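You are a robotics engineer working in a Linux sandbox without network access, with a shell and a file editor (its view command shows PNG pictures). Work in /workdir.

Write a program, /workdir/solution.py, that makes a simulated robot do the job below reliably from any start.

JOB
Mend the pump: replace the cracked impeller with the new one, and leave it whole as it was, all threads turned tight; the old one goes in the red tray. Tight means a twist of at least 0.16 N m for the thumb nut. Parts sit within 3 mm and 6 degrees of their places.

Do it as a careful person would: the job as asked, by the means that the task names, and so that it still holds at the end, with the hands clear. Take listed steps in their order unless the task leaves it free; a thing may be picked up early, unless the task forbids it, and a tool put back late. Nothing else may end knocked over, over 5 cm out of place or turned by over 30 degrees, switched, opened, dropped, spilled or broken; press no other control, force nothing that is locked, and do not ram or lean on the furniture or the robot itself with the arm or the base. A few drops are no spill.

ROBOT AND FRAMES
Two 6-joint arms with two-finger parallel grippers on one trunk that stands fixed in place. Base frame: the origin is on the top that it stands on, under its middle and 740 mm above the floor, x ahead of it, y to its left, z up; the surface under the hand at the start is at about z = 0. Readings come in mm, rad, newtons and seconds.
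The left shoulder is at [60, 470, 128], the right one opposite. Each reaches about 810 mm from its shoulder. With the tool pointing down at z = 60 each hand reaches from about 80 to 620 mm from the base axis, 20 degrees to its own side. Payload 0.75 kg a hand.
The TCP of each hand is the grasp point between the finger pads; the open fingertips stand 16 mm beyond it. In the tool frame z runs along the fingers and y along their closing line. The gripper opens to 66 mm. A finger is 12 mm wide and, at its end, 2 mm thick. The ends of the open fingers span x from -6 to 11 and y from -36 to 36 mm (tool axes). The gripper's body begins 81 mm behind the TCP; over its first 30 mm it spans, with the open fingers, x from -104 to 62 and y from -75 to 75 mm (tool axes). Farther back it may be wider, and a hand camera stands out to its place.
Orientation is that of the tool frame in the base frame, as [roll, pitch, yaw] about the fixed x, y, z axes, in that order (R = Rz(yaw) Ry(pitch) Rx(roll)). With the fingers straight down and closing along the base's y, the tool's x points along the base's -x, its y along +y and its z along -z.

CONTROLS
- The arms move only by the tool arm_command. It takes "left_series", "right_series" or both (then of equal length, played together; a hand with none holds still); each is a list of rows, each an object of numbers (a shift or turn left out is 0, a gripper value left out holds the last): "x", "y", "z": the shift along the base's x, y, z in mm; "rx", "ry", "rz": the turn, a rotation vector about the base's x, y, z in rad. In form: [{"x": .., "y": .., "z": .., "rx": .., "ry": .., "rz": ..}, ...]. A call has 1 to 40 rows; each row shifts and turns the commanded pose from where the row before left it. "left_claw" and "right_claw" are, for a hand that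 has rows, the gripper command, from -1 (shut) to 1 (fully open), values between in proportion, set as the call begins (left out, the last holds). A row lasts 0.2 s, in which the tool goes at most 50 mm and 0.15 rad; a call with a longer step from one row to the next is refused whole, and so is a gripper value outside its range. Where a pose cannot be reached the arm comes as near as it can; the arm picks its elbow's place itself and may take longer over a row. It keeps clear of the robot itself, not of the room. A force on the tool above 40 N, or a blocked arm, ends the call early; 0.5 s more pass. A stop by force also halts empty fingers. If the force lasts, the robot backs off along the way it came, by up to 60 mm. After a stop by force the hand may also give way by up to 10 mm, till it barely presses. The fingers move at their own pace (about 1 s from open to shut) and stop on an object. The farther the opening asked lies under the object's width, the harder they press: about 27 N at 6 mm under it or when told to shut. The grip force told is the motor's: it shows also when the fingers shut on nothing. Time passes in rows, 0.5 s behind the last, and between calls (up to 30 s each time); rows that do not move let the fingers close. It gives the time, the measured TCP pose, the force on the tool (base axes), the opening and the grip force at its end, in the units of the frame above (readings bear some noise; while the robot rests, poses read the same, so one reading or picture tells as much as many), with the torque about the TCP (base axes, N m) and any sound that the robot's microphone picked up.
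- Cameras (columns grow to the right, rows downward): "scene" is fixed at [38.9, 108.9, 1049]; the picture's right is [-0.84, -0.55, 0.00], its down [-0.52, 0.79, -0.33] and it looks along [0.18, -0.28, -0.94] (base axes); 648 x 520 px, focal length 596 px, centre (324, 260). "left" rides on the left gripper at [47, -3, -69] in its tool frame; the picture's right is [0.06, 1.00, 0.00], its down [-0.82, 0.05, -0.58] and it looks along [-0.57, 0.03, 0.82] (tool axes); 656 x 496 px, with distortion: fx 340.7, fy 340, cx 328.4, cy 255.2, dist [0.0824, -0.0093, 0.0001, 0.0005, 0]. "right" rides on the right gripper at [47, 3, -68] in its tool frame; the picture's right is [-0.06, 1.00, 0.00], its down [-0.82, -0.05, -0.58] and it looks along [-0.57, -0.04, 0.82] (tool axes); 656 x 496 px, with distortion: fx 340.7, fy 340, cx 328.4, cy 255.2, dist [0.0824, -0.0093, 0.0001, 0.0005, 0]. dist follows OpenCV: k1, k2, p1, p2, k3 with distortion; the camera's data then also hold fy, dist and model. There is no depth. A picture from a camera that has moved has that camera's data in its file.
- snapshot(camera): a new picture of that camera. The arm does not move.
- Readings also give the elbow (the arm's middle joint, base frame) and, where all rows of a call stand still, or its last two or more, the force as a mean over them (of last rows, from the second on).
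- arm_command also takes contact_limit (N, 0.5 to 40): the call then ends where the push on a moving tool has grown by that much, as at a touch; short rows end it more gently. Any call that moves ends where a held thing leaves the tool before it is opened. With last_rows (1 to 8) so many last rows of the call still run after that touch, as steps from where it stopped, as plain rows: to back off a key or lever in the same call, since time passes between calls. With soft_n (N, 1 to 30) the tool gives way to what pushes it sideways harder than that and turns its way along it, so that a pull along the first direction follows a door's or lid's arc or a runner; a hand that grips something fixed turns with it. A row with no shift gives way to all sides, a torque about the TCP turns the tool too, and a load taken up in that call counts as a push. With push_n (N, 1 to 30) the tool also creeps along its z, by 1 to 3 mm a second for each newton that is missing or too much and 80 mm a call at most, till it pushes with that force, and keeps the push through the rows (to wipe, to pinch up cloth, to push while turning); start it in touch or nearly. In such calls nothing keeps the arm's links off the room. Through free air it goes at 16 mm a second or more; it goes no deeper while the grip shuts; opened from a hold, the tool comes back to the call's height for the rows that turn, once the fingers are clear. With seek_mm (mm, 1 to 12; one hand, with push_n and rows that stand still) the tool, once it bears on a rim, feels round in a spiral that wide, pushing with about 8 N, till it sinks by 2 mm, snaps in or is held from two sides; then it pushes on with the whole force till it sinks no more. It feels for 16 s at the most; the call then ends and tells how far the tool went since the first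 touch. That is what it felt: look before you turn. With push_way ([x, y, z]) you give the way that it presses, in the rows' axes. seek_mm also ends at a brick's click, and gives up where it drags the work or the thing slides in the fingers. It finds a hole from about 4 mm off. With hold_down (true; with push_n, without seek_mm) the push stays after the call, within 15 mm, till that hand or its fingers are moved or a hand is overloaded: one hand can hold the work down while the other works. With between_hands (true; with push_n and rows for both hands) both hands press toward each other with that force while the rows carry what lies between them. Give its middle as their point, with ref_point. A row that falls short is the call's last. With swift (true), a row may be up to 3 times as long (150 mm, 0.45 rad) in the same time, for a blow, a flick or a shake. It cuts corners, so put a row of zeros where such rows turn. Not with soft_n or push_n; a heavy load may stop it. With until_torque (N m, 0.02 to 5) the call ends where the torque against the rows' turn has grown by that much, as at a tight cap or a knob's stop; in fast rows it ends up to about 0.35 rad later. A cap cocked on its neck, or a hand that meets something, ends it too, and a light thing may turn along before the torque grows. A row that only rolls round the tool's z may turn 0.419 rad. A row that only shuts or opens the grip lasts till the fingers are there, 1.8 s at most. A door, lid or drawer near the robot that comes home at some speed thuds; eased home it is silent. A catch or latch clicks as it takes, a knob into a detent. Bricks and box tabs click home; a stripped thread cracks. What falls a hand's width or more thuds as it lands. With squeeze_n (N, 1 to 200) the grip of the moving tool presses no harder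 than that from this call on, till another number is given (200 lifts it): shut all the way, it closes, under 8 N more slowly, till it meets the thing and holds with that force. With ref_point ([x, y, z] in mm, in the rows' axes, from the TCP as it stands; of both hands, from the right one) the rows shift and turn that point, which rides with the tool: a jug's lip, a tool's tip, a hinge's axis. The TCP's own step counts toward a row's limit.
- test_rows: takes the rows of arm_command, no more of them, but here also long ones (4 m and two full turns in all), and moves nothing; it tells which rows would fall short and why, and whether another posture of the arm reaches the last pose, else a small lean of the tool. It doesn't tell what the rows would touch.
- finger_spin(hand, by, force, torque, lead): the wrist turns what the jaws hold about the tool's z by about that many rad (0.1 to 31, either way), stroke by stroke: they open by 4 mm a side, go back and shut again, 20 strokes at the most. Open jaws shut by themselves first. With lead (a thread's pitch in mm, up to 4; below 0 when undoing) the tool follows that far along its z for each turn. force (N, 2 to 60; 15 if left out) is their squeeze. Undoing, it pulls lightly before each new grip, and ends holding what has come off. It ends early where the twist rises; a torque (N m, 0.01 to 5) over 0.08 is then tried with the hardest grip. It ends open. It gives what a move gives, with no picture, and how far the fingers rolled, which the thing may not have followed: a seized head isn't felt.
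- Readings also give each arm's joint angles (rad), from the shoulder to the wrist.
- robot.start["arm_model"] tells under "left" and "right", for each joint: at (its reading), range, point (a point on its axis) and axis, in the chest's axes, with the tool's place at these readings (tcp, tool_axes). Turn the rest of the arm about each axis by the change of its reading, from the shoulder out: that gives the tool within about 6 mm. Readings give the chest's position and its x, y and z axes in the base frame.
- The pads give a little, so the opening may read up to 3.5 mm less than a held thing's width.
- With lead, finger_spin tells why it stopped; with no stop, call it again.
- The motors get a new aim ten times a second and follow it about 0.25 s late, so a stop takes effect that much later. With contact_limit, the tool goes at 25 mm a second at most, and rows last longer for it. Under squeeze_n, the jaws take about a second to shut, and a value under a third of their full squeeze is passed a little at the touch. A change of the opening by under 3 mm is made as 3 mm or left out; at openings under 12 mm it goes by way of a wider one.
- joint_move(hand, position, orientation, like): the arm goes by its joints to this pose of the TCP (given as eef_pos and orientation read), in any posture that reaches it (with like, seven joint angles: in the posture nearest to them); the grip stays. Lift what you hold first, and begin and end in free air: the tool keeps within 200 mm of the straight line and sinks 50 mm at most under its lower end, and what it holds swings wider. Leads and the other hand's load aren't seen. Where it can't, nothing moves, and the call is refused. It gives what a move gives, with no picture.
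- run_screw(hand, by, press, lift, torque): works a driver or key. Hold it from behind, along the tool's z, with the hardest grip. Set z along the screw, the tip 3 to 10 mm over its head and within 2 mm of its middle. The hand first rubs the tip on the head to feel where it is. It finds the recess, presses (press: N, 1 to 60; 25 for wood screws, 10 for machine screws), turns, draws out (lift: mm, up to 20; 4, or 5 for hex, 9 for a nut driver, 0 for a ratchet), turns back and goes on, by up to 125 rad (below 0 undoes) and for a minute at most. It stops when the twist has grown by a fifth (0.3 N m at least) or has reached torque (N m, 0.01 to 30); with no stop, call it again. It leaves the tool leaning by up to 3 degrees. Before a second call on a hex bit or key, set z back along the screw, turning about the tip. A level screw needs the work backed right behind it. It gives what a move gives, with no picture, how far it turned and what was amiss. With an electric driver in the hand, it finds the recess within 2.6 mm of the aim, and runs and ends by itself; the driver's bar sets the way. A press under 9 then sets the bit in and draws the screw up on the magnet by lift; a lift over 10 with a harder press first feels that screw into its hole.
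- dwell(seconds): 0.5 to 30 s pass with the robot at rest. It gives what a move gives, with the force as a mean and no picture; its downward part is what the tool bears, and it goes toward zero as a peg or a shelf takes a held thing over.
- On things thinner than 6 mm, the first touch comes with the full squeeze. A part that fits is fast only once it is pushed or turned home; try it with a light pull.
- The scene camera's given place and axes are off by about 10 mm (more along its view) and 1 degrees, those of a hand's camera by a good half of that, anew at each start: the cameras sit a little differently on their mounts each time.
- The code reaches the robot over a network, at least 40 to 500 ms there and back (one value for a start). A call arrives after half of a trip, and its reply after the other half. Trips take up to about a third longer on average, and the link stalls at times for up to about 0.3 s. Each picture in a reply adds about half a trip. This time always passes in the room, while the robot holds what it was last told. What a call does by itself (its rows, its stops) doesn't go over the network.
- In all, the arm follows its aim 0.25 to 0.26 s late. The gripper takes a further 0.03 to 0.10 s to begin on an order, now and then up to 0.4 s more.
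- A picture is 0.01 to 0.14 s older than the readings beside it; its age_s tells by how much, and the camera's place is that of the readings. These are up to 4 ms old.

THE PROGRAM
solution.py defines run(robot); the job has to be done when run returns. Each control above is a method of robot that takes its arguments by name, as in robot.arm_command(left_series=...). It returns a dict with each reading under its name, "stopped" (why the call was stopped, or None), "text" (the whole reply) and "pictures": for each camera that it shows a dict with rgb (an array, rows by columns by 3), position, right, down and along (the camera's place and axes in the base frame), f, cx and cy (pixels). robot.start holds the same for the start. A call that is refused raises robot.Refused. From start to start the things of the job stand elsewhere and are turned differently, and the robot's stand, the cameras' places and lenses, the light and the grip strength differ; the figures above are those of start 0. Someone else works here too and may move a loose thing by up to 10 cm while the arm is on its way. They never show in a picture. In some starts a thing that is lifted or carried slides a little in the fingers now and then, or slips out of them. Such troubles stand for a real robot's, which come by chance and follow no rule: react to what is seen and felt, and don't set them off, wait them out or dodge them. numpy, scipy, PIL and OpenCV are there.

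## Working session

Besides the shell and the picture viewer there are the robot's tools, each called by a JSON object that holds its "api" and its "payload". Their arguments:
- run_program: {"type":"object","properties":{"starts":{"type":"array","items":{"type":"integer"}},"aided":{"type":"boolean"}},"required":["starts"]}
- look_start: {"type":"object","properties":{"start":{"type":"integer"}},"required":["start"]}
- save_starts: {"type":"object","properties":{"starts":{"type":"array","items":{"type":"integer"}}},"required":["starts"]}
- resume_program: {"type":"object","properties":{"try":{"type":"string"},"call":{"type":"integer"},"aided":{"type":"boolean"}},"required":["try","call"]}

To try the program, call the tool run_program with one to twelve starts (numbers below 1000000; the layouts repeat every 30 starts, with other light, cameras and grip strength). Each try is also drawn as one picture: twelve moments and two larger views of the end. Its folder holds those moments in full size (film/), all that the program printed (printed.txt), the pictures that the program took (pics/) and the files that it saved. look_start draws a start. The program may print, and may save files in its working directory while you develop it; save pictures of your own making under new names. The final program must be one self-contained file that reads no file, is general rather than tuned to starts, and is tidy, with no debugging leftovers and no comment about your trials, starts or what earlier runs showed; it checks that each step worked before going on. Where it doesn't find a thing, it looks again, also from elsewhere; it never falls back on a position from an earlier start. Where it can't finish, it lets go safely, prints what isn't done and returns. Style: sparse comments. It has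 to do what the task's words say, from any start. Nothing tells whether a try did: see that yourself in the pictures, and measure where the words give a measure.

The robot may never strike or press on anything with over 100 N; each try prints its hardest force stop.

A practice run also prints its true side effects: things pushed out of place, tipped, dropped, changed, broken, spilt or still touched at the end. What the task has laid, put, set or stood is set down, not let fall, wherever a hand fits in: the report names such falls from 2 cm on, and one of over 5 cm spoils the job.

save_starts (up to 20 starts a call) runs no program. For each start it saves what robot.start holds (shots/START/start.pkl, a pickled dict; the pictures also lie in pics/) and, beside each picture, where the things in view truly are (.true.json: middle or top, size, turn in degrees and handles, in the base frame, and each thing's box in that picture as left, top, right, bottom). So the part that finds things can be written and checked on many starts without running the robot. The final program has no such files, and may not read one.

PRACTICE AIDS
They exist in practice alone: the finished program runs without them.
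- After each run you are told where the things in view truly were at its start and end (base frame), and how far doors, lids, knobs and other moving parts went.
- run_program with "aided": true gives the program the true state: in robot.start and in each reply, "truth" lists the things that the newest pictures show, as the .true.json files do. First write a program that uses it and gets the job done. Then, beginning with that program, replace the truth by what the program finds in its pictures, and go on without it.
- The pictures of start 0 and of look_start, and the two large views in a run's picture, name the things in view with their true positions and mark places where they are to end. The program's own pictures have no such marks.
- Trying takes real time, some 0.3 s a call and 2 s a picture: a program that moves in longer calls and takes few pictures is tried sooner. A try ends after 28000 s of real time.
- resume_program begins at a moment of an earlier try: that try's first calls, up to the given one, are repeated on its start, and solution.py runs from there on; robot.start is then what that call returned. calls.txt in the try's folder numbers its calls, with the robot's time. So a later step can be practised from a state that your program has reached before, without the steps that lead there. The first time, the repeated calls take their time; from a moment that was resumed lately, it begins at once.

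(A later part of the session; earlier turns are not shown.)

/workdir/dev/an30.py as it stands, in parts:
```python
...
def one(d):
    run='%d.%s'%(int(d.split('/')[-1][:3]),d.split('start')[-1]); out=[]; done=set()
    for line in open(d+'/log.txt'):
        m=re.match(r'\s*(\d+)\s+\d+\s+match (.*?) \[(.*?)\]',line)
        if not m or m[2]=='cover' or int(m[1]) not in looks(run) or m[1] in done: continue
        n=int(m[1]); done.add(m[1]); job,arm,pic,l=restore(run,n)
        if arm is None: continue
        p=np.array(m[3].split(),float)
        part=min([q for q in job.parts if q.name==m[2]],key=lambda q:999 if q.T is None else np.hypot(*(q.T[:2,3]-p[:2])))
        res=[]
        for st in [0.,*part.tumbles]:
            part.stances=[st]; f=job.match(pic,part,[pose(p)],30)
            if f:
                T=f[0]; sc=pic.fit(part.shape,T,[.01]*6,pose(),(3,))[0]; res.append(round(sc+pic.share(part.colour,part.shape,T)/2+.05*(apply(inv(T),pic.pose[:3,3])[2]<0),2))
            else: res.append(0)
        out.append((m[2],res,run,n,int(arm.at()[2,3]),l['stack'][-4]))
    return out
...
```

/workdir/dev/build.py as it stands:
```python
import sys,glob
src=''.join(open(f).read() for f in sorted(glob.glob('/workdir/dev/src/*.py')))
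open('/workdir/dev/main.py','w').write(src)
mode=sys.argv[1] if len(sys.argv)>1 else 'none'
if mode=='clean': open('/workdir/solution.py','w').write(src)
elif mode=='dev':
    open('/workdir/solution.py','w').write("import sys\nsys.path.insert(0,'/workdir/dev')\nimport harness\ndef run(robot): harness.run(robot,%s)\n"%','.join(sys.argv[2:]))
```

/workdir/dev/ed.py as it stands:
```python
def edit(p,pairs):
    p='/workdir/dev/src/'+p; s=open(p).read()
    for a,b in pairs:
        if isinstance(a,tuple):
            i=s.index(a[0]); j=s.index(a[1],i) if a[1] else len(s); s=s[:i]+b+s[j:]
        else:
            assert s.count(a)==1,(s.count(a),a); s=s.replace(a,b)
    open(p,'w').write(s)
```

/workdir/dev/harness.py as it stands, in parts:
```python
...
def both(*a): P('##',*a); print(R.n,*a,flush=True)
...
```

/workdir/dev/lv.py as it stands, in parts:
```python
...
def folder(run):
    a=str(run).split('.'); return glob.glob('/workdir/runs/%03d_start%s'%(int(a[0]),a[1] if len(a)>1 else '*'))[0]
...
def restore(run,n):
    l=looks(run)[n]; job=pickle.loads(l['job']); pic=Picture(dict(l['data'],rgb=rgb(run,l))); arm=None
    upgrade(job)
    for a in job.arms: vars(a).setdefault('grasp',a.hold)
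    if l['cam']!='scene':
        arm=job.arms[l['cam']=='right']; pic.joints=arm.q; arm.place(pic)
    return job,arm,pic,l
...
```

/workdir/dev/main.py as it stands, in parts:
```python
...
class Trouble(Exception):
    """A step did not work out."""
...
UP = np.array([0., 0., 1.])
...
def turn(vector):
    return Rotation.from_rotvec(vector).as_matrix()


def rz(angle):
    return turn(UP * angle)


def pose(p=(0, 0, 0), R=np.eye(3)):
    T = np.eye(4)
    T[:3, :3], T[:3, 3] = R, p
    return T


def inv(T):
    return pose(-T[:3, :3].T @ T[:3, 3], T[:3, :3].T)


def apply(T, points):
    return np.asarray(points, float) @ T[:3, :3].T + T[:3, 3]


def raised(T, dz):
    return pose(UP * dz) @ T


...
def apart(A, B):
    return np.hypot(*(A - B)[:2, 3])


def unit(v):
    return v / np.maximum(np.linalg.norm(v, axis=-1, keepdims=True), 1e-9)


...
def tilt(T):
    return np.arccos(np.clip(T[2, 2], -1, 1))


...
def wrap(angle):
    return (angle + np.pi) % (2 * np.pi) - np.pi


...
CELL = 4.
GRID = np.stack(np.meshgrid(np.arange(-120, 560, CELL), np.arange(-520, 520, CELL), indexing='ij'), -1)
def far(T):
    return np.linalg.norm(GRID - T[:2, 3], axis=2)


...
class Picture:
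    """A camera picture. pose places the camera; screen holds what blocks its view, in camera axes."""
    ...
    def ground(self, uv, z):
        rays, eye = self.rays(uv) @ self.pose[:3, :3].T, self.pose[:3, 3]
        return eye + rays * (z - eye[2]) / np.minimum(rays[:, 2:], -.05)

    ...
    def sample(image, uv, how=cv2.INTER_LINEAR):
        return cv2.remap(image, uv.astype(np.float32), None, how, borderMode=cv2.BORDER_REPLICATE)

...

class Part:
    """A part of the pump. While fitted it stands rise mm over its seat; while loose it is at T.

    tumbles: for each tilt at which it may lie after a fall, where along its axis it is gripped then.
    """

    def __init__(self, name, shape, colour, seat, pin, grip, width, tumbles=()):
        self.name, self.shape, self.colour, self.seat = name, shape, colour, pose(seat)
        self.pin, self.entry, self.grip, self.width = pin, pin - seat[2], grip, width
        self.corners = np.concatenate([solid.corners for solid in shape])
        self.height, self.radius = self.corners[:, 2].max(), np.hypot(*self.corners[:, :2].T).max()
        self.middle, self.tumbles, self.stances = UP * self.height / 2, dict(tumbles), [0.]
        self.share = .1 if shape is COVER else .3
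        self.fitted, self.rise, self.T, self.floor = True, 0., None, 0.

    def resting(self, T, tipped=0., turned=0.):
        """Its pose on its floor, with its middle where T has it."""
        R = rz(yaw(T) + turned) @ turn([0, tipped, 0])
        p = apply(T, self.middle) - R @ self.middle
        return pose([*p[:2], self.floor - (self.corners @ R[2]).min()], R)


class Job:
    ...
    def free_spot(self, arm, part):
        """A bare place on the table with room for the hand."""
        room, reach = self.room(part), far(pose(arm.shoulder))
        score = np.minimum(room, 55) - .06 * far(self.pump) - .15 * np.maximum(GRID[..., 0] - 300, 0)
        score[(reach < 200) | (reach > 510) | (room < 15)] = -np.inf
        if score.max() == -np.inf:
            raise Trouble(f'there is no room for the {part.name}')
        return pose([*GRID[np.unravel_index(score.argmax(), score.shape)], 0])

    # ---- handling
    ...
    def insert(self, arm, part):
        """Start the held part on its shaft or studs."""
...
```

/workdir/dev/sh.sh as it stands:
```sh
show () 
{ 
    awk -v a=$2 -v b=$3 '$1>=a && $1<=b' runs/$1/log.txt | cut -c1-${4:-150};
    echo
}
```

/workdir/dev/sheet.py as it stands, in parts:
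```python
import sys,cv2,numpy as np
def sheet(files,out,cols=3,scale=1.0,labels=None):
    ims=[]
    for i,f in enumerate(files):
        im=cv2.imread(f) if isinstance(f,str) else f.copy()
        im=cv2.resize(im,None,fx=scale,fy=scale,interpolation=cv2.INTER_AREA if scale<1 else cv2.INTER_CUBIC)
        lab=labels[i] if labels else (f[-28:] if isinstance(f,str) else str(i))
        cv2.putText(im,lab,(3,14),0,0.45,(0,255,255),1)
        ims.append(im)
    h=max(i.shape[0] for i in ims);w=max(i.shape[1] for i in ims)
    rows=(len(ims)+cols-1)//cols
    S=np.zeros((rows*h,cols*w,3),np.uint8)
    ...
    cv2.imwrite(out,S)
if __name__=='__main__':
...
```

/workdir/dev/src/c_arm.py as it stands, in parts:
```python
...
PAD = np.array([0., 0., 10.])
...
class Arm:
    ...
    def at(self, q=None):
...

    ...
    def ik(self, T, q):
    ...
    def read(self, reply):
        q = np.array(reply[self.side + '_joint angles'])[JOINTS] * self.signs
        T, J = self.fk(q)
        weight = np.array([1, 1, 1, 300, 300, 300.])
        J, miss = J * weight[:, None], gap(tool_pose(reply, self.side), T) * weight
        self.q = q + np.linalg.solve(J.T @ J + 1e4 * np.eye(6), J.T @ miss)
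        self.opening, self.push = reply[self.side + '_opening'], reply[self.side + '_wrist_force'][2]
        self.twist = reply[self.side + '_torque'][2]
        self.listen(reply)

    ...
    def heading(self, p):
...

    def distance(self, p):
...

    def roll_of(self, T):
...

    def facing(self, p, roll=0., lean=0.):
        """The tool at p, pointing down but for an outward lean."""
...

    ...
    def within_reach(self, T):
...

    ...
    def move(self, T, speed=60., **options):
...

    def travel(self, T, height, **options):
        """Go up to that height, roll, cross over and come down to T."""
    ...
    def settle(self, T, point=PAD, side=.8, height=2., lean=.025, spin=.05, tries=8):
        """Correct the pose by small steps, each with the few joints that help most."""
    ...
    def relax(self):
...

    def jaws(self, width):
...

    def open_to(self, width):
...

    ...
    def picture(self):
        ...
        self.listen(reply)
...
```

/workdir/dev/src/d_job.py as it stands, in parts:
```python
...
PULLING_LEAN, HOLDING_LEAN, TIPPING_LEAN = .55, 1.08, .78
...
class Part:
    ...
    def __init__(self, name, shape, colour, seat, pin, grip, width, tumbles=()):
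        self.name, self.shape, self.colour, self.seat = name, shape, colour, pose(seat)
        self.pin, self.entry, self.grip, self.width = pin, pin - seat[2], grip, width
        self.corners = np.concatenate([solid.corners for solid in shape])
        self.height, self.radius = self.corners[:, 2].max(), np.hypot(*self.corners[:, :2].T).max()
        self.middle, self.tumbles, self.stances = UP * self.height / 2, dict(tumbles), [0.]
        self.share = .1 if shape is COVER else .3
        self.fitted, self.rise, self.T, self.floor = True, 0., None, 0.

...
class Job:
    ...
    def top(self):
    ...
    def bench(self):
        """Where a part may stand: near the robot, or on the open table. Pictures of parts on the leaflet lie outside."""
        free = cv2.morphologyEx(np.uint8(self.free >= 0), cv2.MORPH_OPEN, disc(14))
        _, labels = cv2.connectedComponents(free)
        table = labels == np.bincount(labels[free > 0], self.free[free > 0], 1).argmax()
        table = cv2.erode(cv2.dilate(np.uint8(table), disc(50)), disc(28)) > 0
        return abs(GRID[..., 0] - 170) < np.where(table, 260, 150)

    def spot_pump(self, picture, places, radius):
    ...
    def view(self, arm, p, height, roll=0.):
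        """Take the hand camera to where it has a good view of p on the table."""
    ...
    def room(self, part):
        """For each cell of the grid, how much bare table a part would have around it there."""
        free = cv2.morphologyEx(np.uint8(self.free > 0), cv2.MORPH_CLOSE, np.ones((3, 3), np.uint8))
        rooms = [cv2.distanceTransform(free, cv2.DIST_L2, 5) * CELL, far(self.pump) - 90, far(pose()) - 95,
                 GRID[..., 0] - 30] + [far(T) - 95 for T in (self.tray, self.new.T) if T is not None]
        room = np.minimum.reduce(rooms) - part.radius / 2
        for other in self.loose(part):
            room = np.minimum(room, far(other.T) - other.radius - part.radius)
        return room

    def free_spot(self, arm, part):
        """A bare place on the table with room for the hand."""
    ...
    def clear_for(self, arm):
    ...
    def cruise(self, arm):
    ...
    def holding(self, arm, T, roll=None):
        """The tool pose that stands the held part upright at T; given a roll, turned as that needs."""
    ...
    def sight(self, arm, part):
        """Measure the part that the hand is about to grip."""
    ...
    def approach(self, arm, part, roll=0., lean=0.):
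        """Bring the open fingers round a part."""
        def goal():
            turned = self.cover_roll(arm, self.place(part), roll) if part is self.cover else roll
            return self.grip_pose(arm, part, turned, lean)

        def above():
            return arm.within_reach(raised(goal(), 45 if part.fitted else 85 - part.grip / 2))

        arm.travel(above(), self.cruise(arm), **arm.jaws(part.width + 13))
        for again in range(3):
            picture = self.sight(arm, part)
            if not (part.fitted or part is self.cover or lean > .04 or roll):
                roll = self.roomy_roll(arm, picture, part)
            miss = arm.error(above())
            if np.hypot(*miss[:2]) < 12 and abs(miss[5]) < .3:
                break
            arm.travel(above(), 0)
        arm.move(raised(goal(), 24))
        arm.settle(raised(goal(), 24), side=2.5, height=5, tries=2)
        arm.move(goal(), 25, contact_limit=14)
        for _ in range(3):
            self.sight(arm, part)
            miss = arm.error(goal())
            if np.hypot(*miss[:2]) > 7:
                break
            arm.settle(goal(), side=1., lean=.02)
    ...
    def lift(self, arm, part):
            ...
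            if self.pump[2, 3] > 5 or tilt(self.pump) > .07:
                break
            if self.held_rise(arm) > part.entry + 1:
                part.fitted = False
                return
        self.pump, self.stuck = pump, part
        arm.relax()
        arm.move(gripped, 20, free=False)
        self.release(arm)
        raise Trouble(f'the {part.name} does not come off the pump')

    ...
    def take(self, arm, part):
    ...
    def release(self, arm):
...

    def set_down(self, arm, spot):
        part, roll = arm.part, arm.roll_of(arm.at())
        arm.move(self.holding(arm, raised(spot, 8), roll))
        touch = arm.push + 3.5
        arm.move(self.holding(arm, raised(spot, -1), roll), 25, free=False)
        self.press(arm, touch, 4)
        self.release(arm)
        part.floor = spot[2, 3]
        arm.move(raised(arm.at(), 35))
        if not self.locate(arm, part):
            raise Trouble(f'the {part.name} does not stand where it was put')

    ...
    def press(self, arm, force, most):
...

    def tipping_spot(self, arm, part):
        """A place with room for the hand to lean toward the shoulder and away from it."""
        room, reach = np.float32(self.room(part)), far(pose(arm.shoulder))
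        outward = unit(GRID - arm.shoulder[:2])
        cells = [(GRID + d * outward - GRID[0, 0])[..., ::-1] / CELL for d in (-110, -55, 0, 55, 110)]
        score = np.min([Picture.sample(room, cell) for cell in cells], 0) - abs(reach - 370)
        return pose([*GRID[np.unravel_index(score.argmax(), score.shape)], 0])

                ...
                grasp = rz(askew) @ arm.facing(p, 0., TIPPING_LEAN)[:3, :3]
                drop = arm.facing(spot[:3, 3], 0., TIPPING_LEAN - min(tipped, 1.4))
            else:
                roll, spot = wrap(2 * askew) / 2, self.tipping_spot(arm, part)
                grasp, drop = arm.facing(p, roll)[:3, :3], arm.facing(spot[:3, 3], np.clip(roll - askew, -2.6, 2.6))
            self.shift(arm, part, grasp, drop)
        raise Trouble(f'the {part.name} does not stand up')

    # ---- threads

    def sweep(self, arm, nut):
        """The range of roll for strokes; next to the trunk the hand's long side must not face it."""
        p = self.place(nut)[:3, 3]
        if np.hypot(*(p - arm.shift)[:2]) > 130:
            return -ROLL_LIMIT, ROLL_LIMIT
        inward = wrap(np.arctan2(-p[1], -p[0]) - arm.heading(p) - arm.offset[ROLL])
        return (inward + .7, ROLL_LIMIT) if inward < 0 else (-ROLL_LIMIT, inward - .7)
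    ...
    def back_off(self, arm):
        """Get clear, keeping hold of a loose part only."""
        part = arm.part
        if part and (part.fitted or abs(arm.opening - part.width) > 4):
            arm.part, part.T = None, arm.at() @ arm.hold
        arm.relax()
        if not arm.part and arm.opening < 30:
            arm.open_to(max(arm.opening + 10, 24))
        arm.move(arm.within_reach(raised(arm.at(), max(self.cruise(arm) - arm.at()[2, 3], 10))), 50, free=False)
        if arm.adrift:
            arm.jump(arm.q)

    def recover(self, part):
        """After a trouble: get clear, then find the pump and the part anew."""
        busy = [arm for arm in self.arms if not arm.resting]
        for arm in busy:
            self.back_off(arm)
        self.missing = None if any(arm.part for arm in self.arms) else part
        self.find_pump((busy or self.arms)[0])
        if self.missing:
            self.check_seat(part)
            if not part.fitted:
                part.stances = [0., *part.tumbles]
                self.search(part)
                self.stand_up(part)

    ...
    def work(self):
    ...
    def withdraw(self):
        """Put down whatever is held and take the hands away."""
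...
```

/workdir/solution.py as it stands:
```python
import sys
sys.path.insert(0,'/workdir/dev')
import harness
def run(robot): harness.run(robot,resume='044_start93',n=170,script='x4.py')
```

View /workdir/dev/a.png

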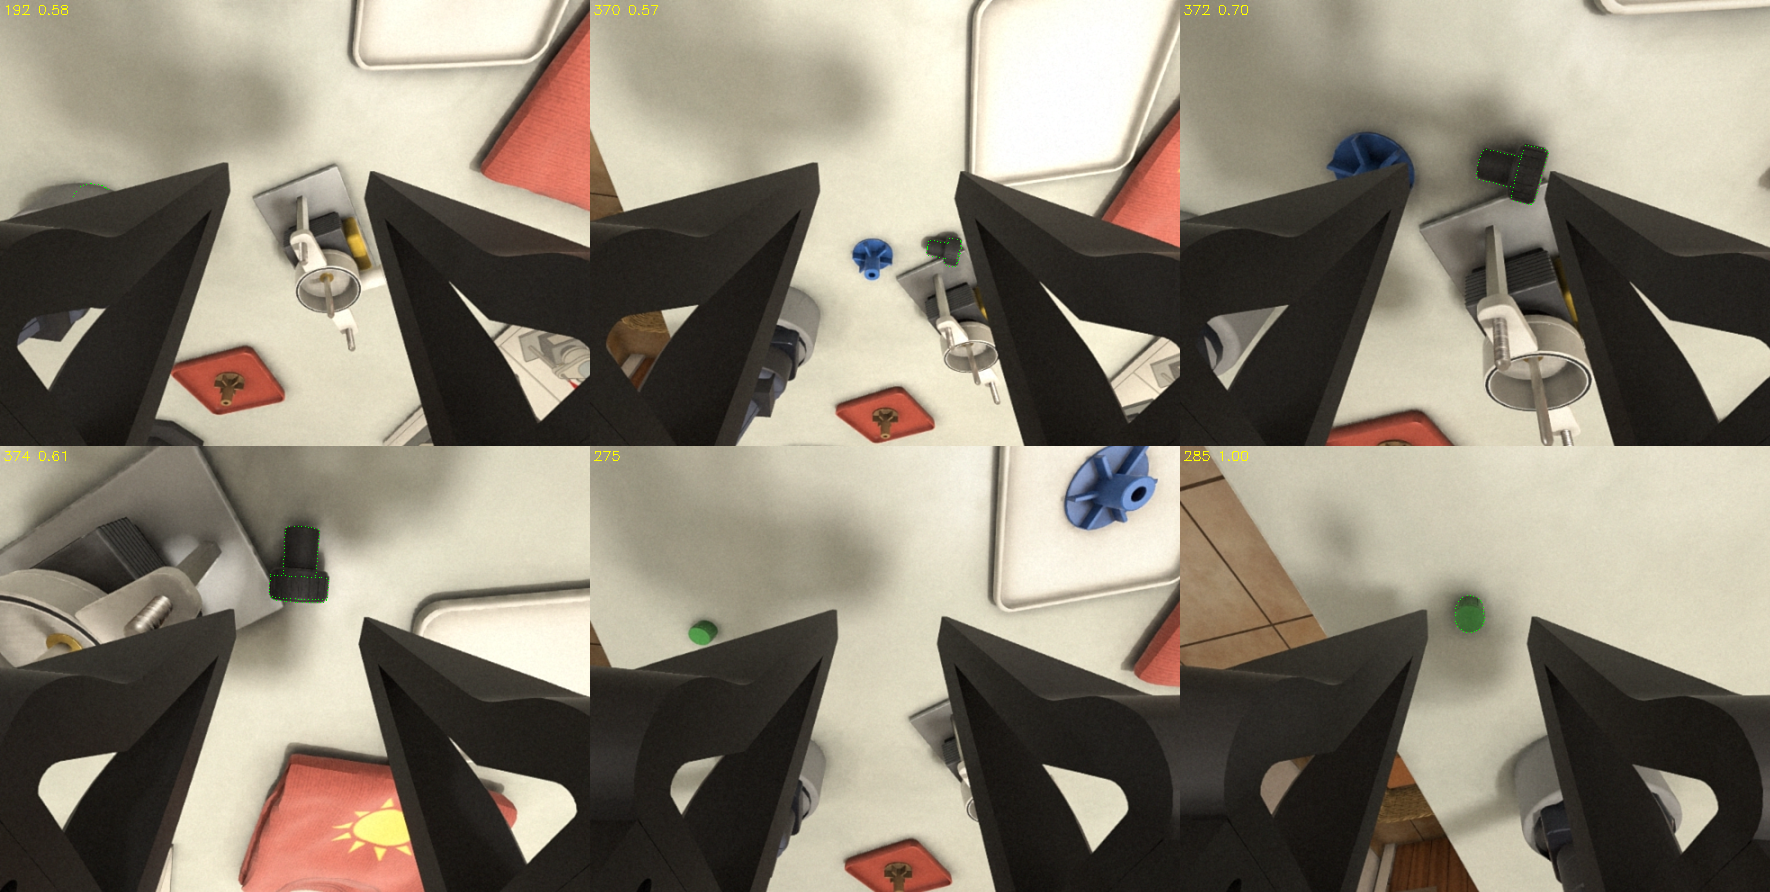

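```bash
cd /workdir/dev; python - <<'E'
from ed import edit
edit('d_job.py',[
('''        self.middle, self.tumbles, self.stances = UP * self.height / 2, dict(tumbles), [0.]
''','''        self.middle, self.pinches, self.stances = UP * self.height / 2, {0.: grip - PAD[2], **dict(tumbles)}, [0.]
'''),
('''part.stances = [0., *part.tumbles]''','''part.stances = list(part.pinches)'''),
('''        return abs(GRID[..., 0] - 170) < np.where(table, 260, 150)
''','''        return (abs(GRID[..., 0] - 170) < np.where(table, 260, 150)) & (far(pose()) > 60)
'''),
('far(self.pump) - 90,','far(self.pump) - 105,'),
('''        arm.travel(above(), self.cruise(arm), **arm.jaws(part.width + 13))
        for again in range(3):
''','''        def come(height):
            if self.cramped(part):
                raise Trouble(f'the {part.name} is too near the pump')
            arm.travel(above(), height, **arm.jaws(part.width + 13))

        come(self.cruise(arm))
        for again in range(3):
'''),
('''            arm.travel(above(), 0)
''','''            come(0)
'''),
(('    def tipping_spot','    # ---- threads'),'''    def cramped(self, part):
        return part is not self.cover and not part.fitted and apart(part.T, self.pump) < 112

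    def tipping_spot(self, arm, part):
        """A place with room for the hand to lean toward the shoulder and away from it."""
        room, reach = np.float32(self.room(part)), far(pose(arm.shoulder))
        outward = unit(GRID - arm.shoulder[:2])
        cells = [(GRID + d * outward - GRID[0, 0])[..., ::-1] / CELL for d in (-110, -55, 0, 55, 110)]
        score = np.min([Picture.sample(room, cell) for cell in cells], 0) - abs(reach - 370)
        return pose([*GRID[np.unravel_index(score.argmax(), score.shape)], 0])

    def slanted(self, arm, part, way, lean):
        """Tool axes that lean that way and close across the part's axis."""
        z = np.sin(lean) * unit(way * [1, 1, 0]) - np.cos(lean) * UP
        y = unit(np.cross(part.T[:3, 2], z))
        y *= np.sign(np.cross(part.T[:3, 3] - arm.shoulder, y)[2])
        return np.column_stack([np.cross(y, z), y, z])

    def shift(self, arm, part, grasp, drop):
        """Take a part with the tool's axes as grasp; put it down with the pads over drop, and the axes as that."""
        def goal(back):
            along = part.pinches[min(part.pinches, key=lambda tipped: abs(tipped - tilt(part.T)))]
            return pose(apply(part.T, UP * along) + 2.5 * UP, grasp) @ pose(-PAD - UP * back)

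        arm.travel(goal(60), self.cruise(arm), **arm.jaws(2 * part.radius + 12))
        for back in (25, 0):
            self.sight(arm, part)
            arm.move(goal(back), 25, contact_limit=14)
            arm.settle(goal(back), side=1.5, tries=3)
        arm.relax()
        hold, drop = inv(arm.at()) @ part.T, drop @ pose(-PAD)
        drop = raised(drop, -apply(drop @ hold, part.corners)[:, 2].min())
        arm.ik(drop, arm.q)
        arm.open_to(0)
        if arm.opening < 10:
            raise Trouble(f'the fingers missed the {part.name}')
        arm.travel(raised(drop, 40), 70 if apart(drop, arm.at()) < 60 else self.top() + 50)
        self.lower(arm, drop)
        part.T, part.floor = arm.at() @ hold, 0.
        arm.relax()
        arm.open_to(arm.opening + 14)
        arm.move(arm.at() @ pose(-50 * UP), 40)

    def stand_up(self, part):
        """Bring a stray part to where there is room. A fallen one is laid top toward the shoulder, then tipped up."""
        wrist = part.T[:3, 3] + 110 * self.cramped(part) * unit((part.T - self.pump)[:3, 3])
        arm, spot = min(self.arms, key=lambda arm: arm.distance(wrist)), None
        self.clear_for(arm)
        for _ in range(8):
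            self.view(arm, part.T[:3, 3], self.cruise(arm) if self.cramped(part) else 85)
            self.sight(arm, part)
            p, axis, tipped = part.T[:3, 3], part.T[:3, 2], tilt(part.T)
            if tipped < .3 and not self.cramped(part):
                part.stances = [0.]
                return
            lying, outward = .3 < tipped < 2.8, p - arm.shoulder
            askew = wrap(np.arctan2(-axis[1], -axis[0]) - arm.heading(p)) * lying
            if spot is not None and apart(part.T, spot) < 50 and abs(askew) < .6:
                grasp = self.slanted(arm, part, -axis if lying else outward, TIPPING_LEAN)
                drop = arm.facing(spot[:3, 3], 0., TIPPING_LEAN - min(tipped, 1.4))
            else:
                way, lean = (self.pump[:3, 3] - p, .45) if self.cramped(part) else (outward, .1)
                grasp, spot = self.slanted(arm, part, way, lean), self.tipping_spot(arm, part)
                roll = arm.roll_of(pose(p, grasp))
                turned = arm.heading(spot[:3, 3]) - arm.heading(p) + np.clip(roll - askew, -2.5, 2.5) - roll
                drop = pose(spot[:3, 3], rz(turned) @ grasp)
            self.shift(arm, part, grasp, drop)
        raise Trouble(f'the {part.name} does not stand up')

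'''),
(('    def set_down','        self.release(arm)\n        part.floor'),'''    def lower(self, arm, T):
        """Go down to T, and on until the held part bears on the ground."""
        arm.move(raised(T, 8))
        touch = arm.push + 3.5
        arm.move(raised(T, -1), 25, free=False)
        self.press(arm, touch, 4)

    def set_down(self, arm, spot):
        part = arm.part
        self.lower(arm, self.holding(arm, spot, arm.roll_of(arm.at())))
'''),
('if not arm.part and arm.opening < 30:','if not arm.part and arm.squeeze > 5:'),
])
edit('c_arm.py',[
("""        self.twist = reply[self.side + '_torque'][2]
""","""        self.squeeze, self.twist = reply[self.side + '_grasp_force'], reply[self.side + '_torque'][2]
""")])
E
sed -i 's/\[0.,\*part.tumbles\]/part.pinches/' an30.py
cat > x4.py <<'E'
import os,json
plan=json.load(open('/workdir/dev/plan.json'))
rng=np.random.default_rng(plan['seed'])
for name,lean,height,near in plan['drops']:
    part={'n0':job.nuts[0],'n1':job.nuts[1],'cap':job.cap,'new':job.new,'cover':job.cover}[name]
    P('== drop',name)
    try:
        arm=min(job.arms,key=lambda a:a.distance(part.T[:3,3]))
        job.clear_for(arm); job.take(arm,part)
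        spot=job.free_spot(arm,part)
        if near:
            a=arm.heading(job.pump[:3,3])+np.pi+rng.uniform(-1.3,1.3); spot=pose([*(job.pump[:2,3]+near*np.array([np.cos(a),np.sin(a)])),0])
        T=arm.facing([*spot[:2,3],height+part.grip],0.,lean)@pose(R=rz(rng.uniform(-1.2,1.2)))
        arm.travel(arm.within_reach(T),job.cruise(arm))
        part.T=arm.at()@arm.hold; arm.open_to(part.width+20); arm.part=None; part.floor=0.
        job.view(arm,spot[:3,3],170); arm.picture()
    except Trouble as e: both('setup',e)
    both('dropped',name,spot[:2,3],tr(key(part)))
    for again in range(4):
        try: job.recover(part); break
        except Trouble as e: both('trouble',e)
    else: break
    both('after',name,part.T[:3,3],tr(key(part)))
else:
    if plan.get('finish'): job.work()
job.withdraw()
E
echo '{"seed":2,"drops":[["n1",0.5,100,100],["cap",0.6,100,95],["n0",0.3,100,90],["new",0.5,100,95]]}' > plan.json
python build.py dev resume=\'044_start93\' n=170 script=\'x4.py\'
```

```text
(no output)
```

{"api": "resume_program", "payload": {"try": "044_start93", "call": 170, "aided": true}}

```text
start 93: the program ran to its end; ended at 702 s after 222 calls; force stops 0; side effects: none; picture: runs/048_start93/film.png
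truly, at the start (base frame, mm): drain pump middle [207.0, 58.0, 49.0], turned -49.0 degrees; new impeller middle [206.0, 281.0, 20.0], turned -162.0 degrees; pump cover middle [203.0, 55.0, 100.0], turned -49.0 degrees; shaft cap middle [203.0, 55.0, 96.0], turned -49.0 degrees; thumb nut middle [169.0, 94.0, 93.0], turned -49.0 degrees; thumb nut middle [237.0, 15.0, 93.0], turned -49.0 degrees; red tray top [169.0, -221.0, 4.0], turned -51.0 degrees; small red t-shirt middle [396.0, 254.0, 11.0], its own corners (two of the hem, then the upper outer ends) [[505.0, 281.0, 12.0], [505.0, 207.0, 8.0], [426.0, 188.0, 9.0], [424.0, 319.0, 11.0]], the middle of its top edge [508.0, 259.0, 8.0], 27% lying open; spares tray middle [206.0, 281.0, 7.0], turned -72.0 degrees; red tray middle [169.0, -221.0, 7.0], turned -51.0 degrees; pump leaflet middle [555.0, -123.0, 133.0], turned -89.0 degrees
truly, at the end (base frame, mm): drain pump middle [208.0, 59.0, 49.0], turned -48.0 degrees; new impeller middle [206.0, 281.0, 20.0], turned -162.0 degrees; pump cover middle [266.0, 458.0, 28.0], turned 19.0 degrees; shaft cap middle [420.0, 385.0, 7.0], turned -103.0 degrees; thumb nut middle [101.0, 170.0, 16.0], turned -138.0 degrees; cracked impeller middle [167.0, -219.0, 20.0], turned -54.0 degrees; red tray top [169.0, -221.0, 4.0], turned -51.0 degrees; spares tray middle [206.0, 281.0, 7.0], turned -72.0 degrees; red tray middle [169.0, -221.0, 7.0], turned -51.0 degrees; small red t-shirt middle [396.0, 254.0, 11.0], its own corners (two of the hem, then the upper outer ends) [[505.0, 281.0, 12.0], [505.0, 207.0, 8.0], [426.0, 188.0, 9.0], [424.0, 319.0, 11.0]], the middle of its top edge [508.0, 259.0, 8.0], 27% lying open
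184 dropped n1 [225.  142.7] thumb_n[101,170,16]/-138/0 thumb_n[268,210,13]/12/90
225 after n1 [433.2 518.3  -0.1] thumb_n[101,170,16]/-138/0 thumb_n[438,521,16]/-70/0
238 dropped cap [109.6  93.5] shaft_c[246,175,7]/-84/90
297 trouble the left arm was stopped
325 trouble the left arm was stopped
355 trouble the left arm was stopped
388 trouble the left arm was stopped
392 end; real 538 s, pictures 54 todo 5
```

```bash
cd /workdir; . dev/sh.sh; show 048_start93 238 326 170 | grep -v "look\|calibrate\|move\|settle\|travel"; grep -n "!!" runs/048_start93/log.txt | cut -c1-200; cd dev; python lv.py 48.93 4 .7 245-297
```

```text
238  440 ## dropped cap [109.6  93.5] shaft_c[246,175,7]/-84/90
238  440   recover
238  440   back_off
240  442   find_pump
242  444   check_seat
244  447    measure shaft cap sc 0.26 None believed 0.00 shaft_c[246,175,7]/-84/90
244  447   search
246  450    match shaft cap NONE shaft_c[246,175,7]/-84/90
246  450    match shaft cap [240.1 169.9   0.7] yaw -5 tilt 0 sc 0.94 share 0.88 shaft_c[246,175,7]/-84/90
246  450   stand_up
248  453    match shaft cap [233.  169.8   6.4] yaw 6 tilt 87 sc 0.82 share 0.84 shaft_c[246,175,7]/-84/90
248  453   shift
250  457    match shaft cap [245.5 172.2   6.5] yaw -176 tilt 90 sc 0.89 share 0.81 shaft_c[246,175,7]/-84/90
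252  460    match shaft cap [245.6 171.9   5.6] yaw -175 tilt 88 sc 0.95 share 0.89 shaft_c[246,175,7]/-84/90
259  475    dip 2.8 z 18.3 push 4.9 op 13.8
260  476    dip 2.0 z 18.0 push 9.2 op 13.8
265  484    match shaft cap [416.5 384.8   7.2] yaw -52 tilt 90 sc 0.89 share 0.84 shaft_c[426,383,7]/40/90
265  484   shift
267  488    match shaft cap [416.8 384.5   7. ] yaw -53 tilt 89 sc 0.91 share 0.83 shaft_c[426,383,7]/40/90
269  491    match shaft cap [416.4 384.4   7. ] yaw -52 tilt 89 sc 0.81 share 0.88 shaft_c[426,383,7]/40/90
280  511    match shaft cap [427.4 382.1   6.3] yaw -156 tilt 88 sc 0.97 share 0.80 shaft_c[426,383,7]/-67/87
280  511   shift
282  514    match shaft cap [427.2 382.3   7. ] yaw -157 tilt 89 sc 0.97 share 0.82 shaft_c[426,383,7]/-67/87
284  518    match shaft cap [427.2 381.9   6.2] yaw -157 tilt 89 sc 0.86 share 0.86 shaft_c[426,383,7]/-67/87
291  530    dip 2.3 z 18.8 push 8.8 op 13.5
296  536    match shaft cap [425.4 378.9   6.6] yaw 169 tilt 89 sc 0.84 share 0.84 shaft_c[424,384,7]/-103/87
296  536   shift
297  541 !! arm_command ["left hand out of reach, approached as far as the arm can: row 17 (row 17: the arm can't take that pose from this posture; short by 18.0 mm and 0
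297  541 ## trouble the left arm was stopped
297  541   recover
297  541   back_off
300  545   find_pump
302  549   check_seat
304  552    measure shaft cap sc 0.29 None believed 0.00 shaft_c[424,384,7]/-103/87
304  552   search
306  557    match shaft cap [426.2 379.4   7.4] yaw 168 tilt 89 sc 1.00 share 0.78 shaft_c[424,384,7]/-103/87
306  557   stand_up
308  559    match shaft cap [426.5 378.6   6.9] yaw 168 tilt 89 sc 0.91 share 0.83 shaft_c[424,384,7]/-103/87
308  559   shift
310  563    match shaft cap [426.5 378.4   6.9] yaw 167 tilt 89 sc 0.94 share 0.83 shaft_c[424,384,7]/-103/87
312  566    match shaft cap [426.8 377.8   6.5] yaw 166 tilt 89 sc 0.93 share 0.86 shaft_c[424,384,7]/-103/87
319  577    dip 3.6 z 19.2 push 9.7 op 13.8
324  584    match shaft cap [427.  379.    7.2] yaw 164 tilt 89 sc 1.00 share 0.84 shaft_c[425,384,7]/-107/87
324  584   shift
325  589 !! arm_command ["left hand out of reach, approached as far as the arm can: row 17 (row 17: the arm can't take that pose from this posture; short by 19.0 mm and 0
325  589 ## trouble the left arm was stopped
325  589   recover
325  589   back_off

135:297  541 !! arm_command ["left hand out of reach, approached as far as the arm can: row 17 (row 17: the arm can't take that pose from this posture; short by 18.0 mm and 0.035 rad)"]
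168:325  589 !! arm_command ["left hand out of reach, approached as far as the arm can: row 17 (row 17: the arm can't take that pose from this posture; short by 19.0 mm and 0.035 rad)"]
202:355  639 !! arm_command ["left hand out of reach, approached as far as the arm can: row 17 (row 17: the arm can't take that pose from this posture; short by 20.0 mm and 0.035 rad)"]
240:388  694 !! arm_command ["stopped in row 8 (left hand): the force on the tool changed by as much as was asked; the commanded pose now lies on the row's line, as far along as the tool got"]
```

View /workdir/dev/a.png

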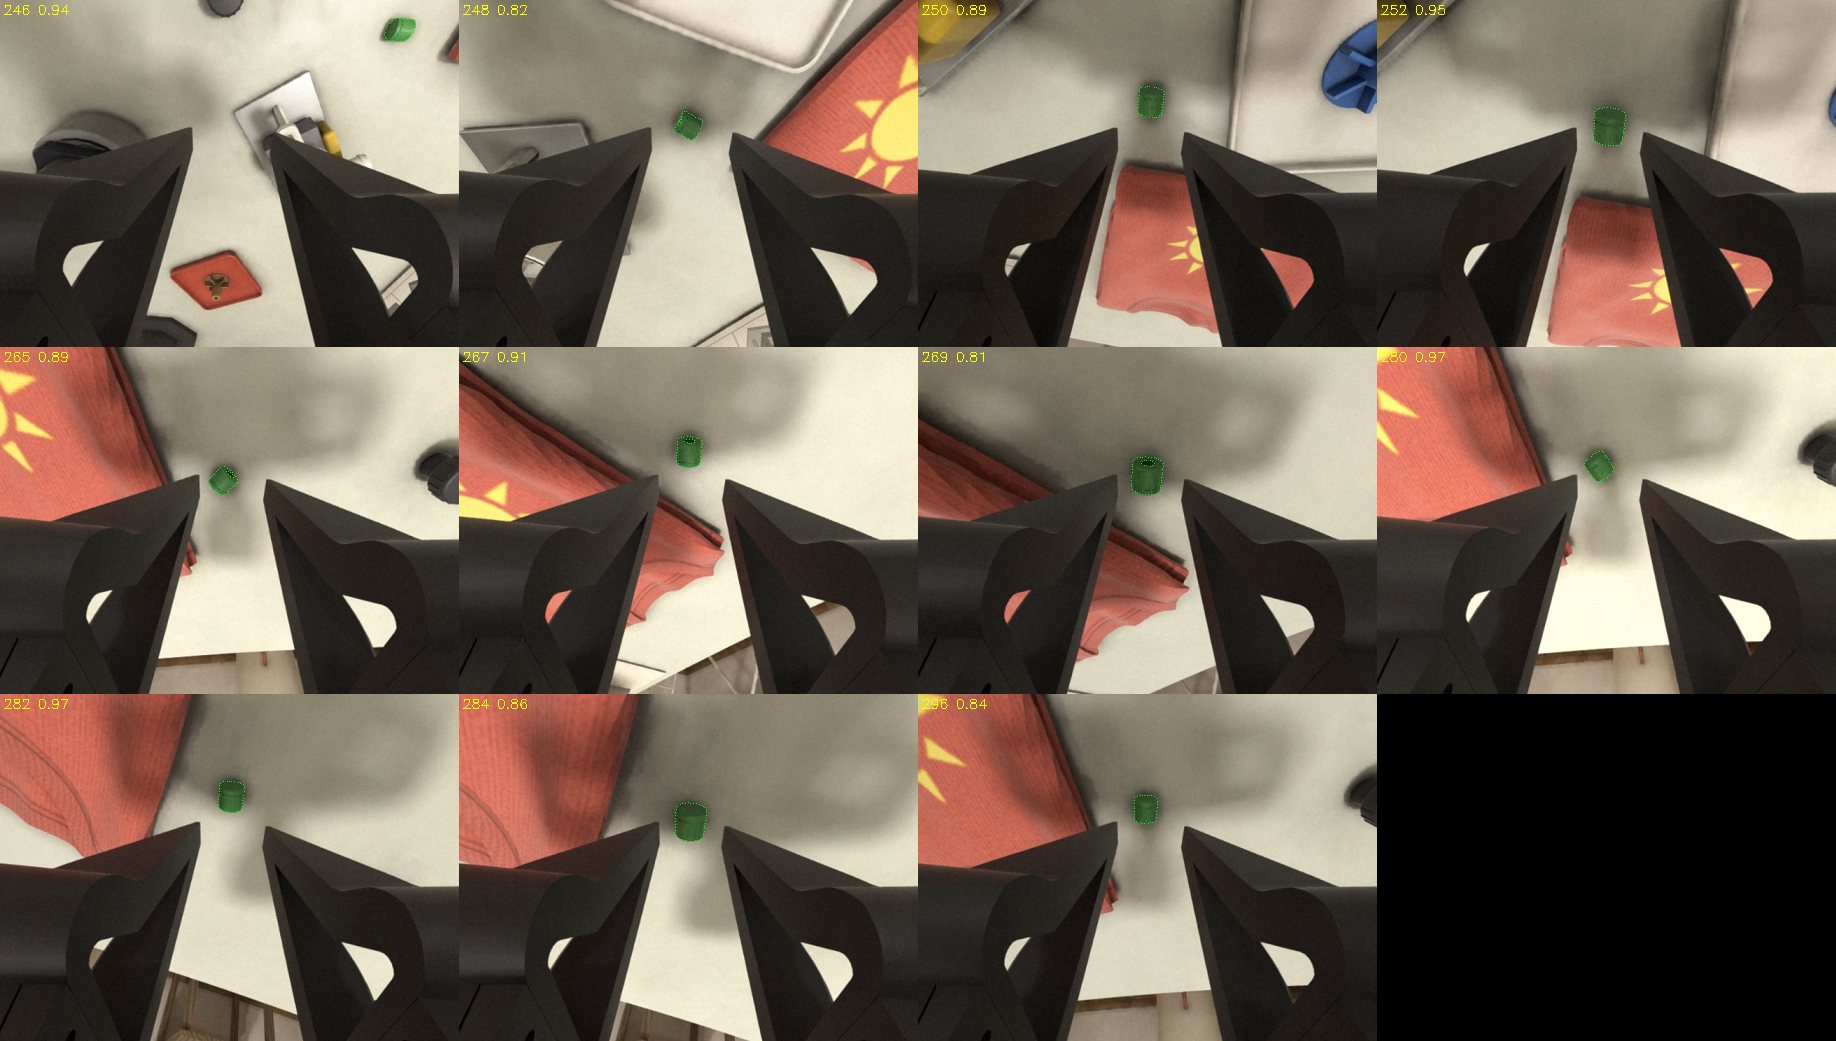

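```bash
cd /workdir/dev; cat > an31.py <<'E'
from lv import *
job,arm,pic,l=restore('48.93',296)
print(np.degrees(arm.limits).T, arm.wrist, arm.shoulder, np.degrees(arm.offset))
for reach in (330,370,400,430,460):
    for lean,back,z in ((.78,60,10),(.78,0,10),(.78,0,27),(-.62,0,10),(-.62,0,25),(-.62,50,25),(-.62,0,65)):
        p=arm.shoulder*[1,1,0]+[reach,-30,z]
        T=arm.facing(p,0.,lean)@pose(-PAD-UP*back)
        try: q=arm.ik(T,arm.q); print(reach,lean,back,z,np.degrees(q),'wrist',apply(T,arm.wrist)-arm.shoulder)
        except Trouble: print(reach,lean,back,z,'no')
M=pickle.load(open(folder('48.93')+'/moves.pkl','rb'))
for m in M:
    if m['n'] in (196,197,198,199,200,201,202,203,204,205,206,207,208,209,210): print(m['n'],np.degrees(m['aims'][-1]),m['stack'][-4:])
E
python an31.py
```

```text
[[-175. -104.    2. -175. -105. -175.]
 [ 175.   70.  178.  175.  126.  175.]] [  -0.1    0.1 -199.7] [ 60.2 469.9 127.9] [-0.   0.3 -0.4  1.3  2.1  1.6]
330 0.78 60 10 [  5.2 -21.7 161.1  -1.4  -5.9  -1.5] wrist [141.2 -12.8  73.9]
330 0.78 0 10 [  5.2  -1.5 155.8  -1.3 -20.9  -1.6] wrist [183.2 -16.6  31.2]
330 0.78 0 27 [  5.2  -6.3 155.1  -1.3 -15.4  -1.6] wrist [183.2 -16.6  48.2]
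330 -0.62 0 10 [ 5.2 31.2 93.9 -1.3 88.5 -1.6] wrist [451.4 -41.   52.7]
330 -0.62 0 25 [ 5.2 29.6 93.4 -1.3 90.7 -1.6] wrist [451.4 -41.   67.7]
330 -0.62 50 25 [  5.2  30.9  82.3  -1.3 100.4  -1.6] wrist [480.4 -43.6 108.4]
330 -0.62 0 65 [ 5.2 25.8 91.1 -1.3 96.7 -1.6] wrist [451.4 -41.  107.7]
370 0.78 60 10 [  4.6 -13.2 153.9  -1.4  -7.3  -1.6] wrist [181.  -14.6  73.9]
370 0.78 0 10 [  4.6   3.8 147.9  -1.3 -18.3  -1.6] wrist [223.1 -18.   31.2]
370 0.78 0 27 [  4.6  -0.1 147.3  -1.3 -13.7  -1.6] wrist [223.1 -18.   48.2]
370 -0.62 0 10 [ 4.6 37.7 81.8 -1.3 94.1 -1.6] wrist [491.5 -39.8  52.7]
370 -0.62 0 25 [ 4.6 36.3 81.2 -1.3 96.2 -1.6] wrist [491.5 -39.8  67.7]
370 -0.62 50 25 [  4.6  38.7  68.3  -1.3 106.6  -1.6] wrist [520.5 -42.1 108.4]
370 -0.62 0 65 [  4.6  32.9  78.8  -1.3 101.9  -1.6] wrist [491.5 -39.8 107.7]
400 0.78 60 10 [  4.3  -7.7 148.3  -1.4  -7.2  -1.6] wrist [210.9 -15.7  73.9]
400 0.78 0 10 [  4.3   7.6 141.8  -1.3 -16.   -1.6] wrist [253.  -18.9  31.2]
400 0.78 0 27 [  4.3   4.1 141.2  -1.3 -11.9  -1.6] wrist [253.  -18.9  48.2]
400 -0.62 0 10 [ 4.3 43.2 71.3 -1.3 99.1 -1.6] wrist [521.6 -39.   52.7]
400 -0.62 0 25 [  4.3  41.9  70.6  -1.3 101.1  -1.6] wrist [521.6 -39.   67.7]
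400 -0.62 50 25 [  4.3  45.8  55.2  -1.3 112.6  -1.6] wrist [550.6 -41.2 108.4]
400 -0.62 0 65 [  4.3  38.9  68.   -1.3 106.6  -1.6] wrist [521.6 -39.  107.7]
430 0.78 60 10 [  4.   -2.7 142.4  -1.4  -6.3  -1.6] wrist [240.8 -16.7  73.9]
430 0.78 0 10 [  4.   11.3 135.5  -1.3 -13.4  -1.6] wrist [282.9 -19.7  31.2]
430 0.78 0 27 [  4.    8.2 135.   -1.3  -9.8  -1.6] wrist [282.9 -19.7  48.2]
430 -0.62 0 10 [  4.   49.7  58.7  -1.3 105.2  -1.6] wrist [551.6 -38.4  52.7]
430 -0.62 0 25 [  4.   48.6  58.   -1.3 107.1  -1.6] wrist [551.6 -38.4  67.7]
430 -0.62 50 25 [  4.   55.8  36.2  -1.3 121.7  -1.6] wrist [580.6 -40.4 108.4]
430 -0.62 0 65 [  4.   46.1  54.8  -1.3 112.7  -1.6] wrist [551.6 -38.4 107.7]
460 0.78 60 10 [  3.7   2.  136.4  -1.4  -4.9  -1.6] wrist [270.8 -17.6  73.9]
460 0.78 0 10 [  3.7  15.  129.   -1.3 -10.6  -1.6] wrist [312.9 -20.3  31.2]
460 0.78 0 27 [  3.7  12.2 128.5  -1.3  -7.3  -1.6] wrist [312.9 -20.3  48.2]
460 -0.62 0 10 [  3.7  58.5  41.6  -1.3 113.5  -1.6] wrist [581.7 -37.9  52.7]
460 -0.62 0 25 [  3.7  57.6  40.5  -1.3 115.6  -1.6] wrist [581.7 -37.9  67.7]
460 -0.62 50 25 no
460 -0.62 0 65 [  3.7  56.2  35.5  -1.3 121.9  -1.6] wrist [581.7 -37.9 107.7]
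197 [ 53.6   2.5 123.4  -1.7  46.4 -29.7] ['stand_up', 'shift', 'move', 'follow']
199 [ 53.4   6.2 124.6  -1.2  41.5 -29.9] ['stand_up', 'shift', 'move', 'follow']
200 [ 53.4   5.2 124.1  -1.2  41.9 -29.7] ['recover', 'stand_up', 'shift', 'relax']
201 [ 53.4   5.2 124.1  -1.2  41.9 -29.7] ['recover', 'stand_up', 'shift', 'open_to']
202 [ -10.3   11.1  108.     4.9   61.4 -150.8] ['stand_up', 'shift', 'travel', 'follow']
203 [ -10.    14.4  110.4    5.1   55.8 -151.5] ['shift', 'lower', 'move', 'follow']
204 [ -10.    15.3  110.9    4.7   54.3 -151.4] ['shift', 'lower', 'move', 'follow']
205 [ -10.2   14.3  110.6    5.    54.3 -151.9] ['recover', 'stand_up', 'shift', 'relax']
206 [ -10.2   14.3  110.6    5.    54.3 -151.9] ['recover', 'stand_up', 'shift', 'open_to']
207 [ -11.     8.6  105.9    4.3   63.2 -151.5] ['stand_up', 'shift', 'move', 'follow']
208 [ -9.3   6.5 107.4  -1.4  62.1  -1.8] ['stand_up', 'view', 'travel', 'follow']
210 [ 18.3  -5.1 142.7 -72.3  37.2 113.4] ['stand_up', 'shift', 'travel', 'follow']
```

```bash
cd /workdir/dev; python - <<'E'
from ed import edit
edit('d_job.py',[
(('    def tipping_spot','    def shift'),'''    def tipping_spot(self, arm, part):
        """A place with room for the hand to lean to either side."""
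        room, sideways = np.float32(self.room(part)), unit(GRID - arm.shoulder[:2]) @ [[0, 1], [-1, 0]]
        cells = [(GRID + d * sideways - GRID[0, 0])[..., ::-1] / CELL for d in (-110, -55, 0, 55, 110)]
        score = np.min([Picture.sample(room, cell) for cell in cells], 0).clip(max=60) - .02 * far(part.T)
        score[(abs(far(pose(arm.shoulder)) - 380) > 60) | (room < 15)] = -np.inf
        return best_cell(score)

    def slanted(self, arm, part, way, lean):
        """Tool axes that lean that way and close across the part's axis, with the camera's side low if it can be."""
        z = np.sin(lean) * unit(way * [1, 1, 0]) - np.cos(lean) * UP
        y = unit(np.cross(part.T[:3, 2], z))
        R = np.column_stack([np.cross(y, z), y, z])
        return min(R, R @ rz(np.pi), key=lambda R: abs(arm.roll_of(pose(part.T[:3, 3], R))) + 2 * R[2, 0])

'''),
(('''            lying, outward = .3''','''            self.shift(arm, part, grasp, drop)'''),'''            outward = unit((p - arm.shoulder) * [1, 1, 0])
            way = unit(-axis * [1, 1, 0]) if .3 < tipped < 2.8 else np.cross(UP, outward)
            askew = np.arctan(way @ outward / np.cross(way, outward)[2])
            if spot is not None and apart(part.T, spot) < 50 and abs(askew) < .5:
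                grasp = self.slanted(arm, part, way, TIPPING_LEAN)
                drop = pose(spot[:3, 3], turn(np.cross(UP, way) * min(tipped, 1.4)) @ grasp)
            else:
                way, lean = (self.pump[:3, 3] - p, .45) if self.cramped(part) else (outward, .1)
                grasp, spot = self.slanted(arm, part, way, lean), self.tipping_spot(arm, part)
                drop = pose(spot[:3, 3], rz(arm.heading(spot[:3, 3]) - arm.heading(p) - askew) @ grasp)
'''),
('A fallen one is laid top toward the shoulder, then tipped up.','A fallen one is laid across the arm\'s way, then tipped up.'),
('''        if score.max() == -np.inf:
            raise Trouble(f'there is no room for the {part.name}')
        return pose([*GRID[np.unravel_index(score.argmax(), score.shape)], 0])
''','''        return best_cell(score)
'''),
('''class Part:''','''def best_cell(score):
    if score.max() == -np.inf:
        raise Trouble('there is no room on the table')
    return pose([*GRID[np.unravel_index(score.argmax(), score.shape)], 0])


class Part:'''),
])
E
python build.py dev resume=\'044_start93\' n=170 script=\'x4.py\'; python - <<'E'
import sys; sys.path.insert(0,'/workdir/dev')
from main import *
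for a in (.3,1.2,1.9,3.,-.3,-1.2,-1.9,-3.):
    outward=np.array([1.,0,0]); way=np.array([np.cos(a),np.sin(a),0])
    askew=np.arctan(way@outward/np.cross(way,outward)[2]); print(a,askew.round(2),(a-askew).round(2))
E
```

```text
0.3 -1.27 1.57
1.2 -0.37 1.57
1.9 0.33 1.57
3.0 1.43 1.57
-0.3 1.27 -1.57
-1.2 0.37 -1.57
-1.9 -0.33 -1.57
-3.0 -1.43 -1.57
```

{"api": "resume_program", "payload": {"try": "044_start93", "call": 170, "aided": true}}

```text
start 93: the program ran to its end; ended at 870 s after 315 calls; force stops 1, the hardest at 62 N; side effects: none; picture: runs/049_start93/film.png
truly, at the start (base frame, mm): drain pump middle [207.0, 58.0, 49.0], turned -49.0 degrees; new impeller middle [206.0, 281.0, 20.0], turned -162.0 degrees; pump cover middle [203.0, 55.0, 100.0], turned -49.0 degrees; shaft cap middle [203.0, 55.0, 96.0], turned -49.0 degrees; thumb nut middle [169.0, 94.0, 93.0], turned -49.0 degrees; thumb nut middle [237.0, 15.0, 93.0], turned -49.0 degrees; red tray top [169.0, -221.0, 4.0], turned -51.0 degrees; small red t-shirt middle [396.0, 254.0, 11.0], its own corners (two of the hem, then the upper outer ends) [[505.0, 281.0, 12.0], [505.0, 207.0, 8.0], [426.0, 188.0, 9.0], [424.0, 319.0, 11.0]], the middle of its top edge [508.0, 259.0, 8.0], 27% lying open; spares tray middle [206.0, 281.0, 7.0], turned -72.0 degrees; red tray middle [169.0, -221.0, 7.0], turned -51.0 degrees; pump leaflet middle [555.0, -123.0, 133.0], turned -89.0 degrees
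truly, at the end (base frame, mm): drain pump middle [208.0, 59.0, 49.0], turned -48.0 degrees; new impeller middle [487.0, 518.0, 16.0], turned -174.0 degrees; pump cover middle [266.0, 458.0, 28.0], turned 19.0 degrees; shaft cap middle [418.0, -515.0, 7.0], turned 142.0 degrees; thumb nut middle [433.0, 496.0, 16.0], turned 47.0 degrees; thumb nut middle [401.0, 513.0, 12.0], turned -119.0 degrees; cracked impeller middle [167.0, -219.0, 20.0], turned -54.0 degrees; red tray top [169.0, -221.0, 4.0], turned -51.0 degrees; spares tray middle [206.0, 281.0, 7.0], turned -72.0 degrees; red tray middle [169.0, -221.0, 7.0], turned -51.0 degrees; small red t-shirt middle [396.0, 254.0, 11.0], its own corners (two of the hem, then the upper outer ends) [[505.0, 281.0, 12.0], [505.0, 207.0, 8.0], [426.0, 188.0, 9.0], [424.0, 319.0, 11.0]], the middle of its top edge [508.0, 259.0, 8.0], 27% lying open
184 dropped n1 [225.  142.7] thumb_n[101,170,16]/-138/0 thumb_n[280,212,16]/32/180
196 trouble the thumb nut is not where it was
211 trouble the left arm was stopped
222 trouble the right arm was stopped
286 after n1 [386.  521.7  -0.1] thumb_n[101,170,16]/-138/0 thumb_n[392,524,16]/-77/0
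299 dropped cap [108.9  93.6] shaft_c[65,-106,7]/-89/180
364 after cap [ 422.5 -524.8   -0.7] shaft_c[418,-515,7]/142/0
380 dropped n0 [146.4 127.8] thumb_n[141,141,13]/-156/90
424 after n0 [438.5 492.3  -0.1] thumb_n[442,495,16]/51/0 thumb_n[401,513,12]/-119/72
439 dropped new [241.6 133. ] new_imp[305,93,14]/159/120
482 after new [484.6 514.7  -1.2] new_imp[487,518,16]/-174/0
485 end; real 707 s, pictures 80 todo 5
```

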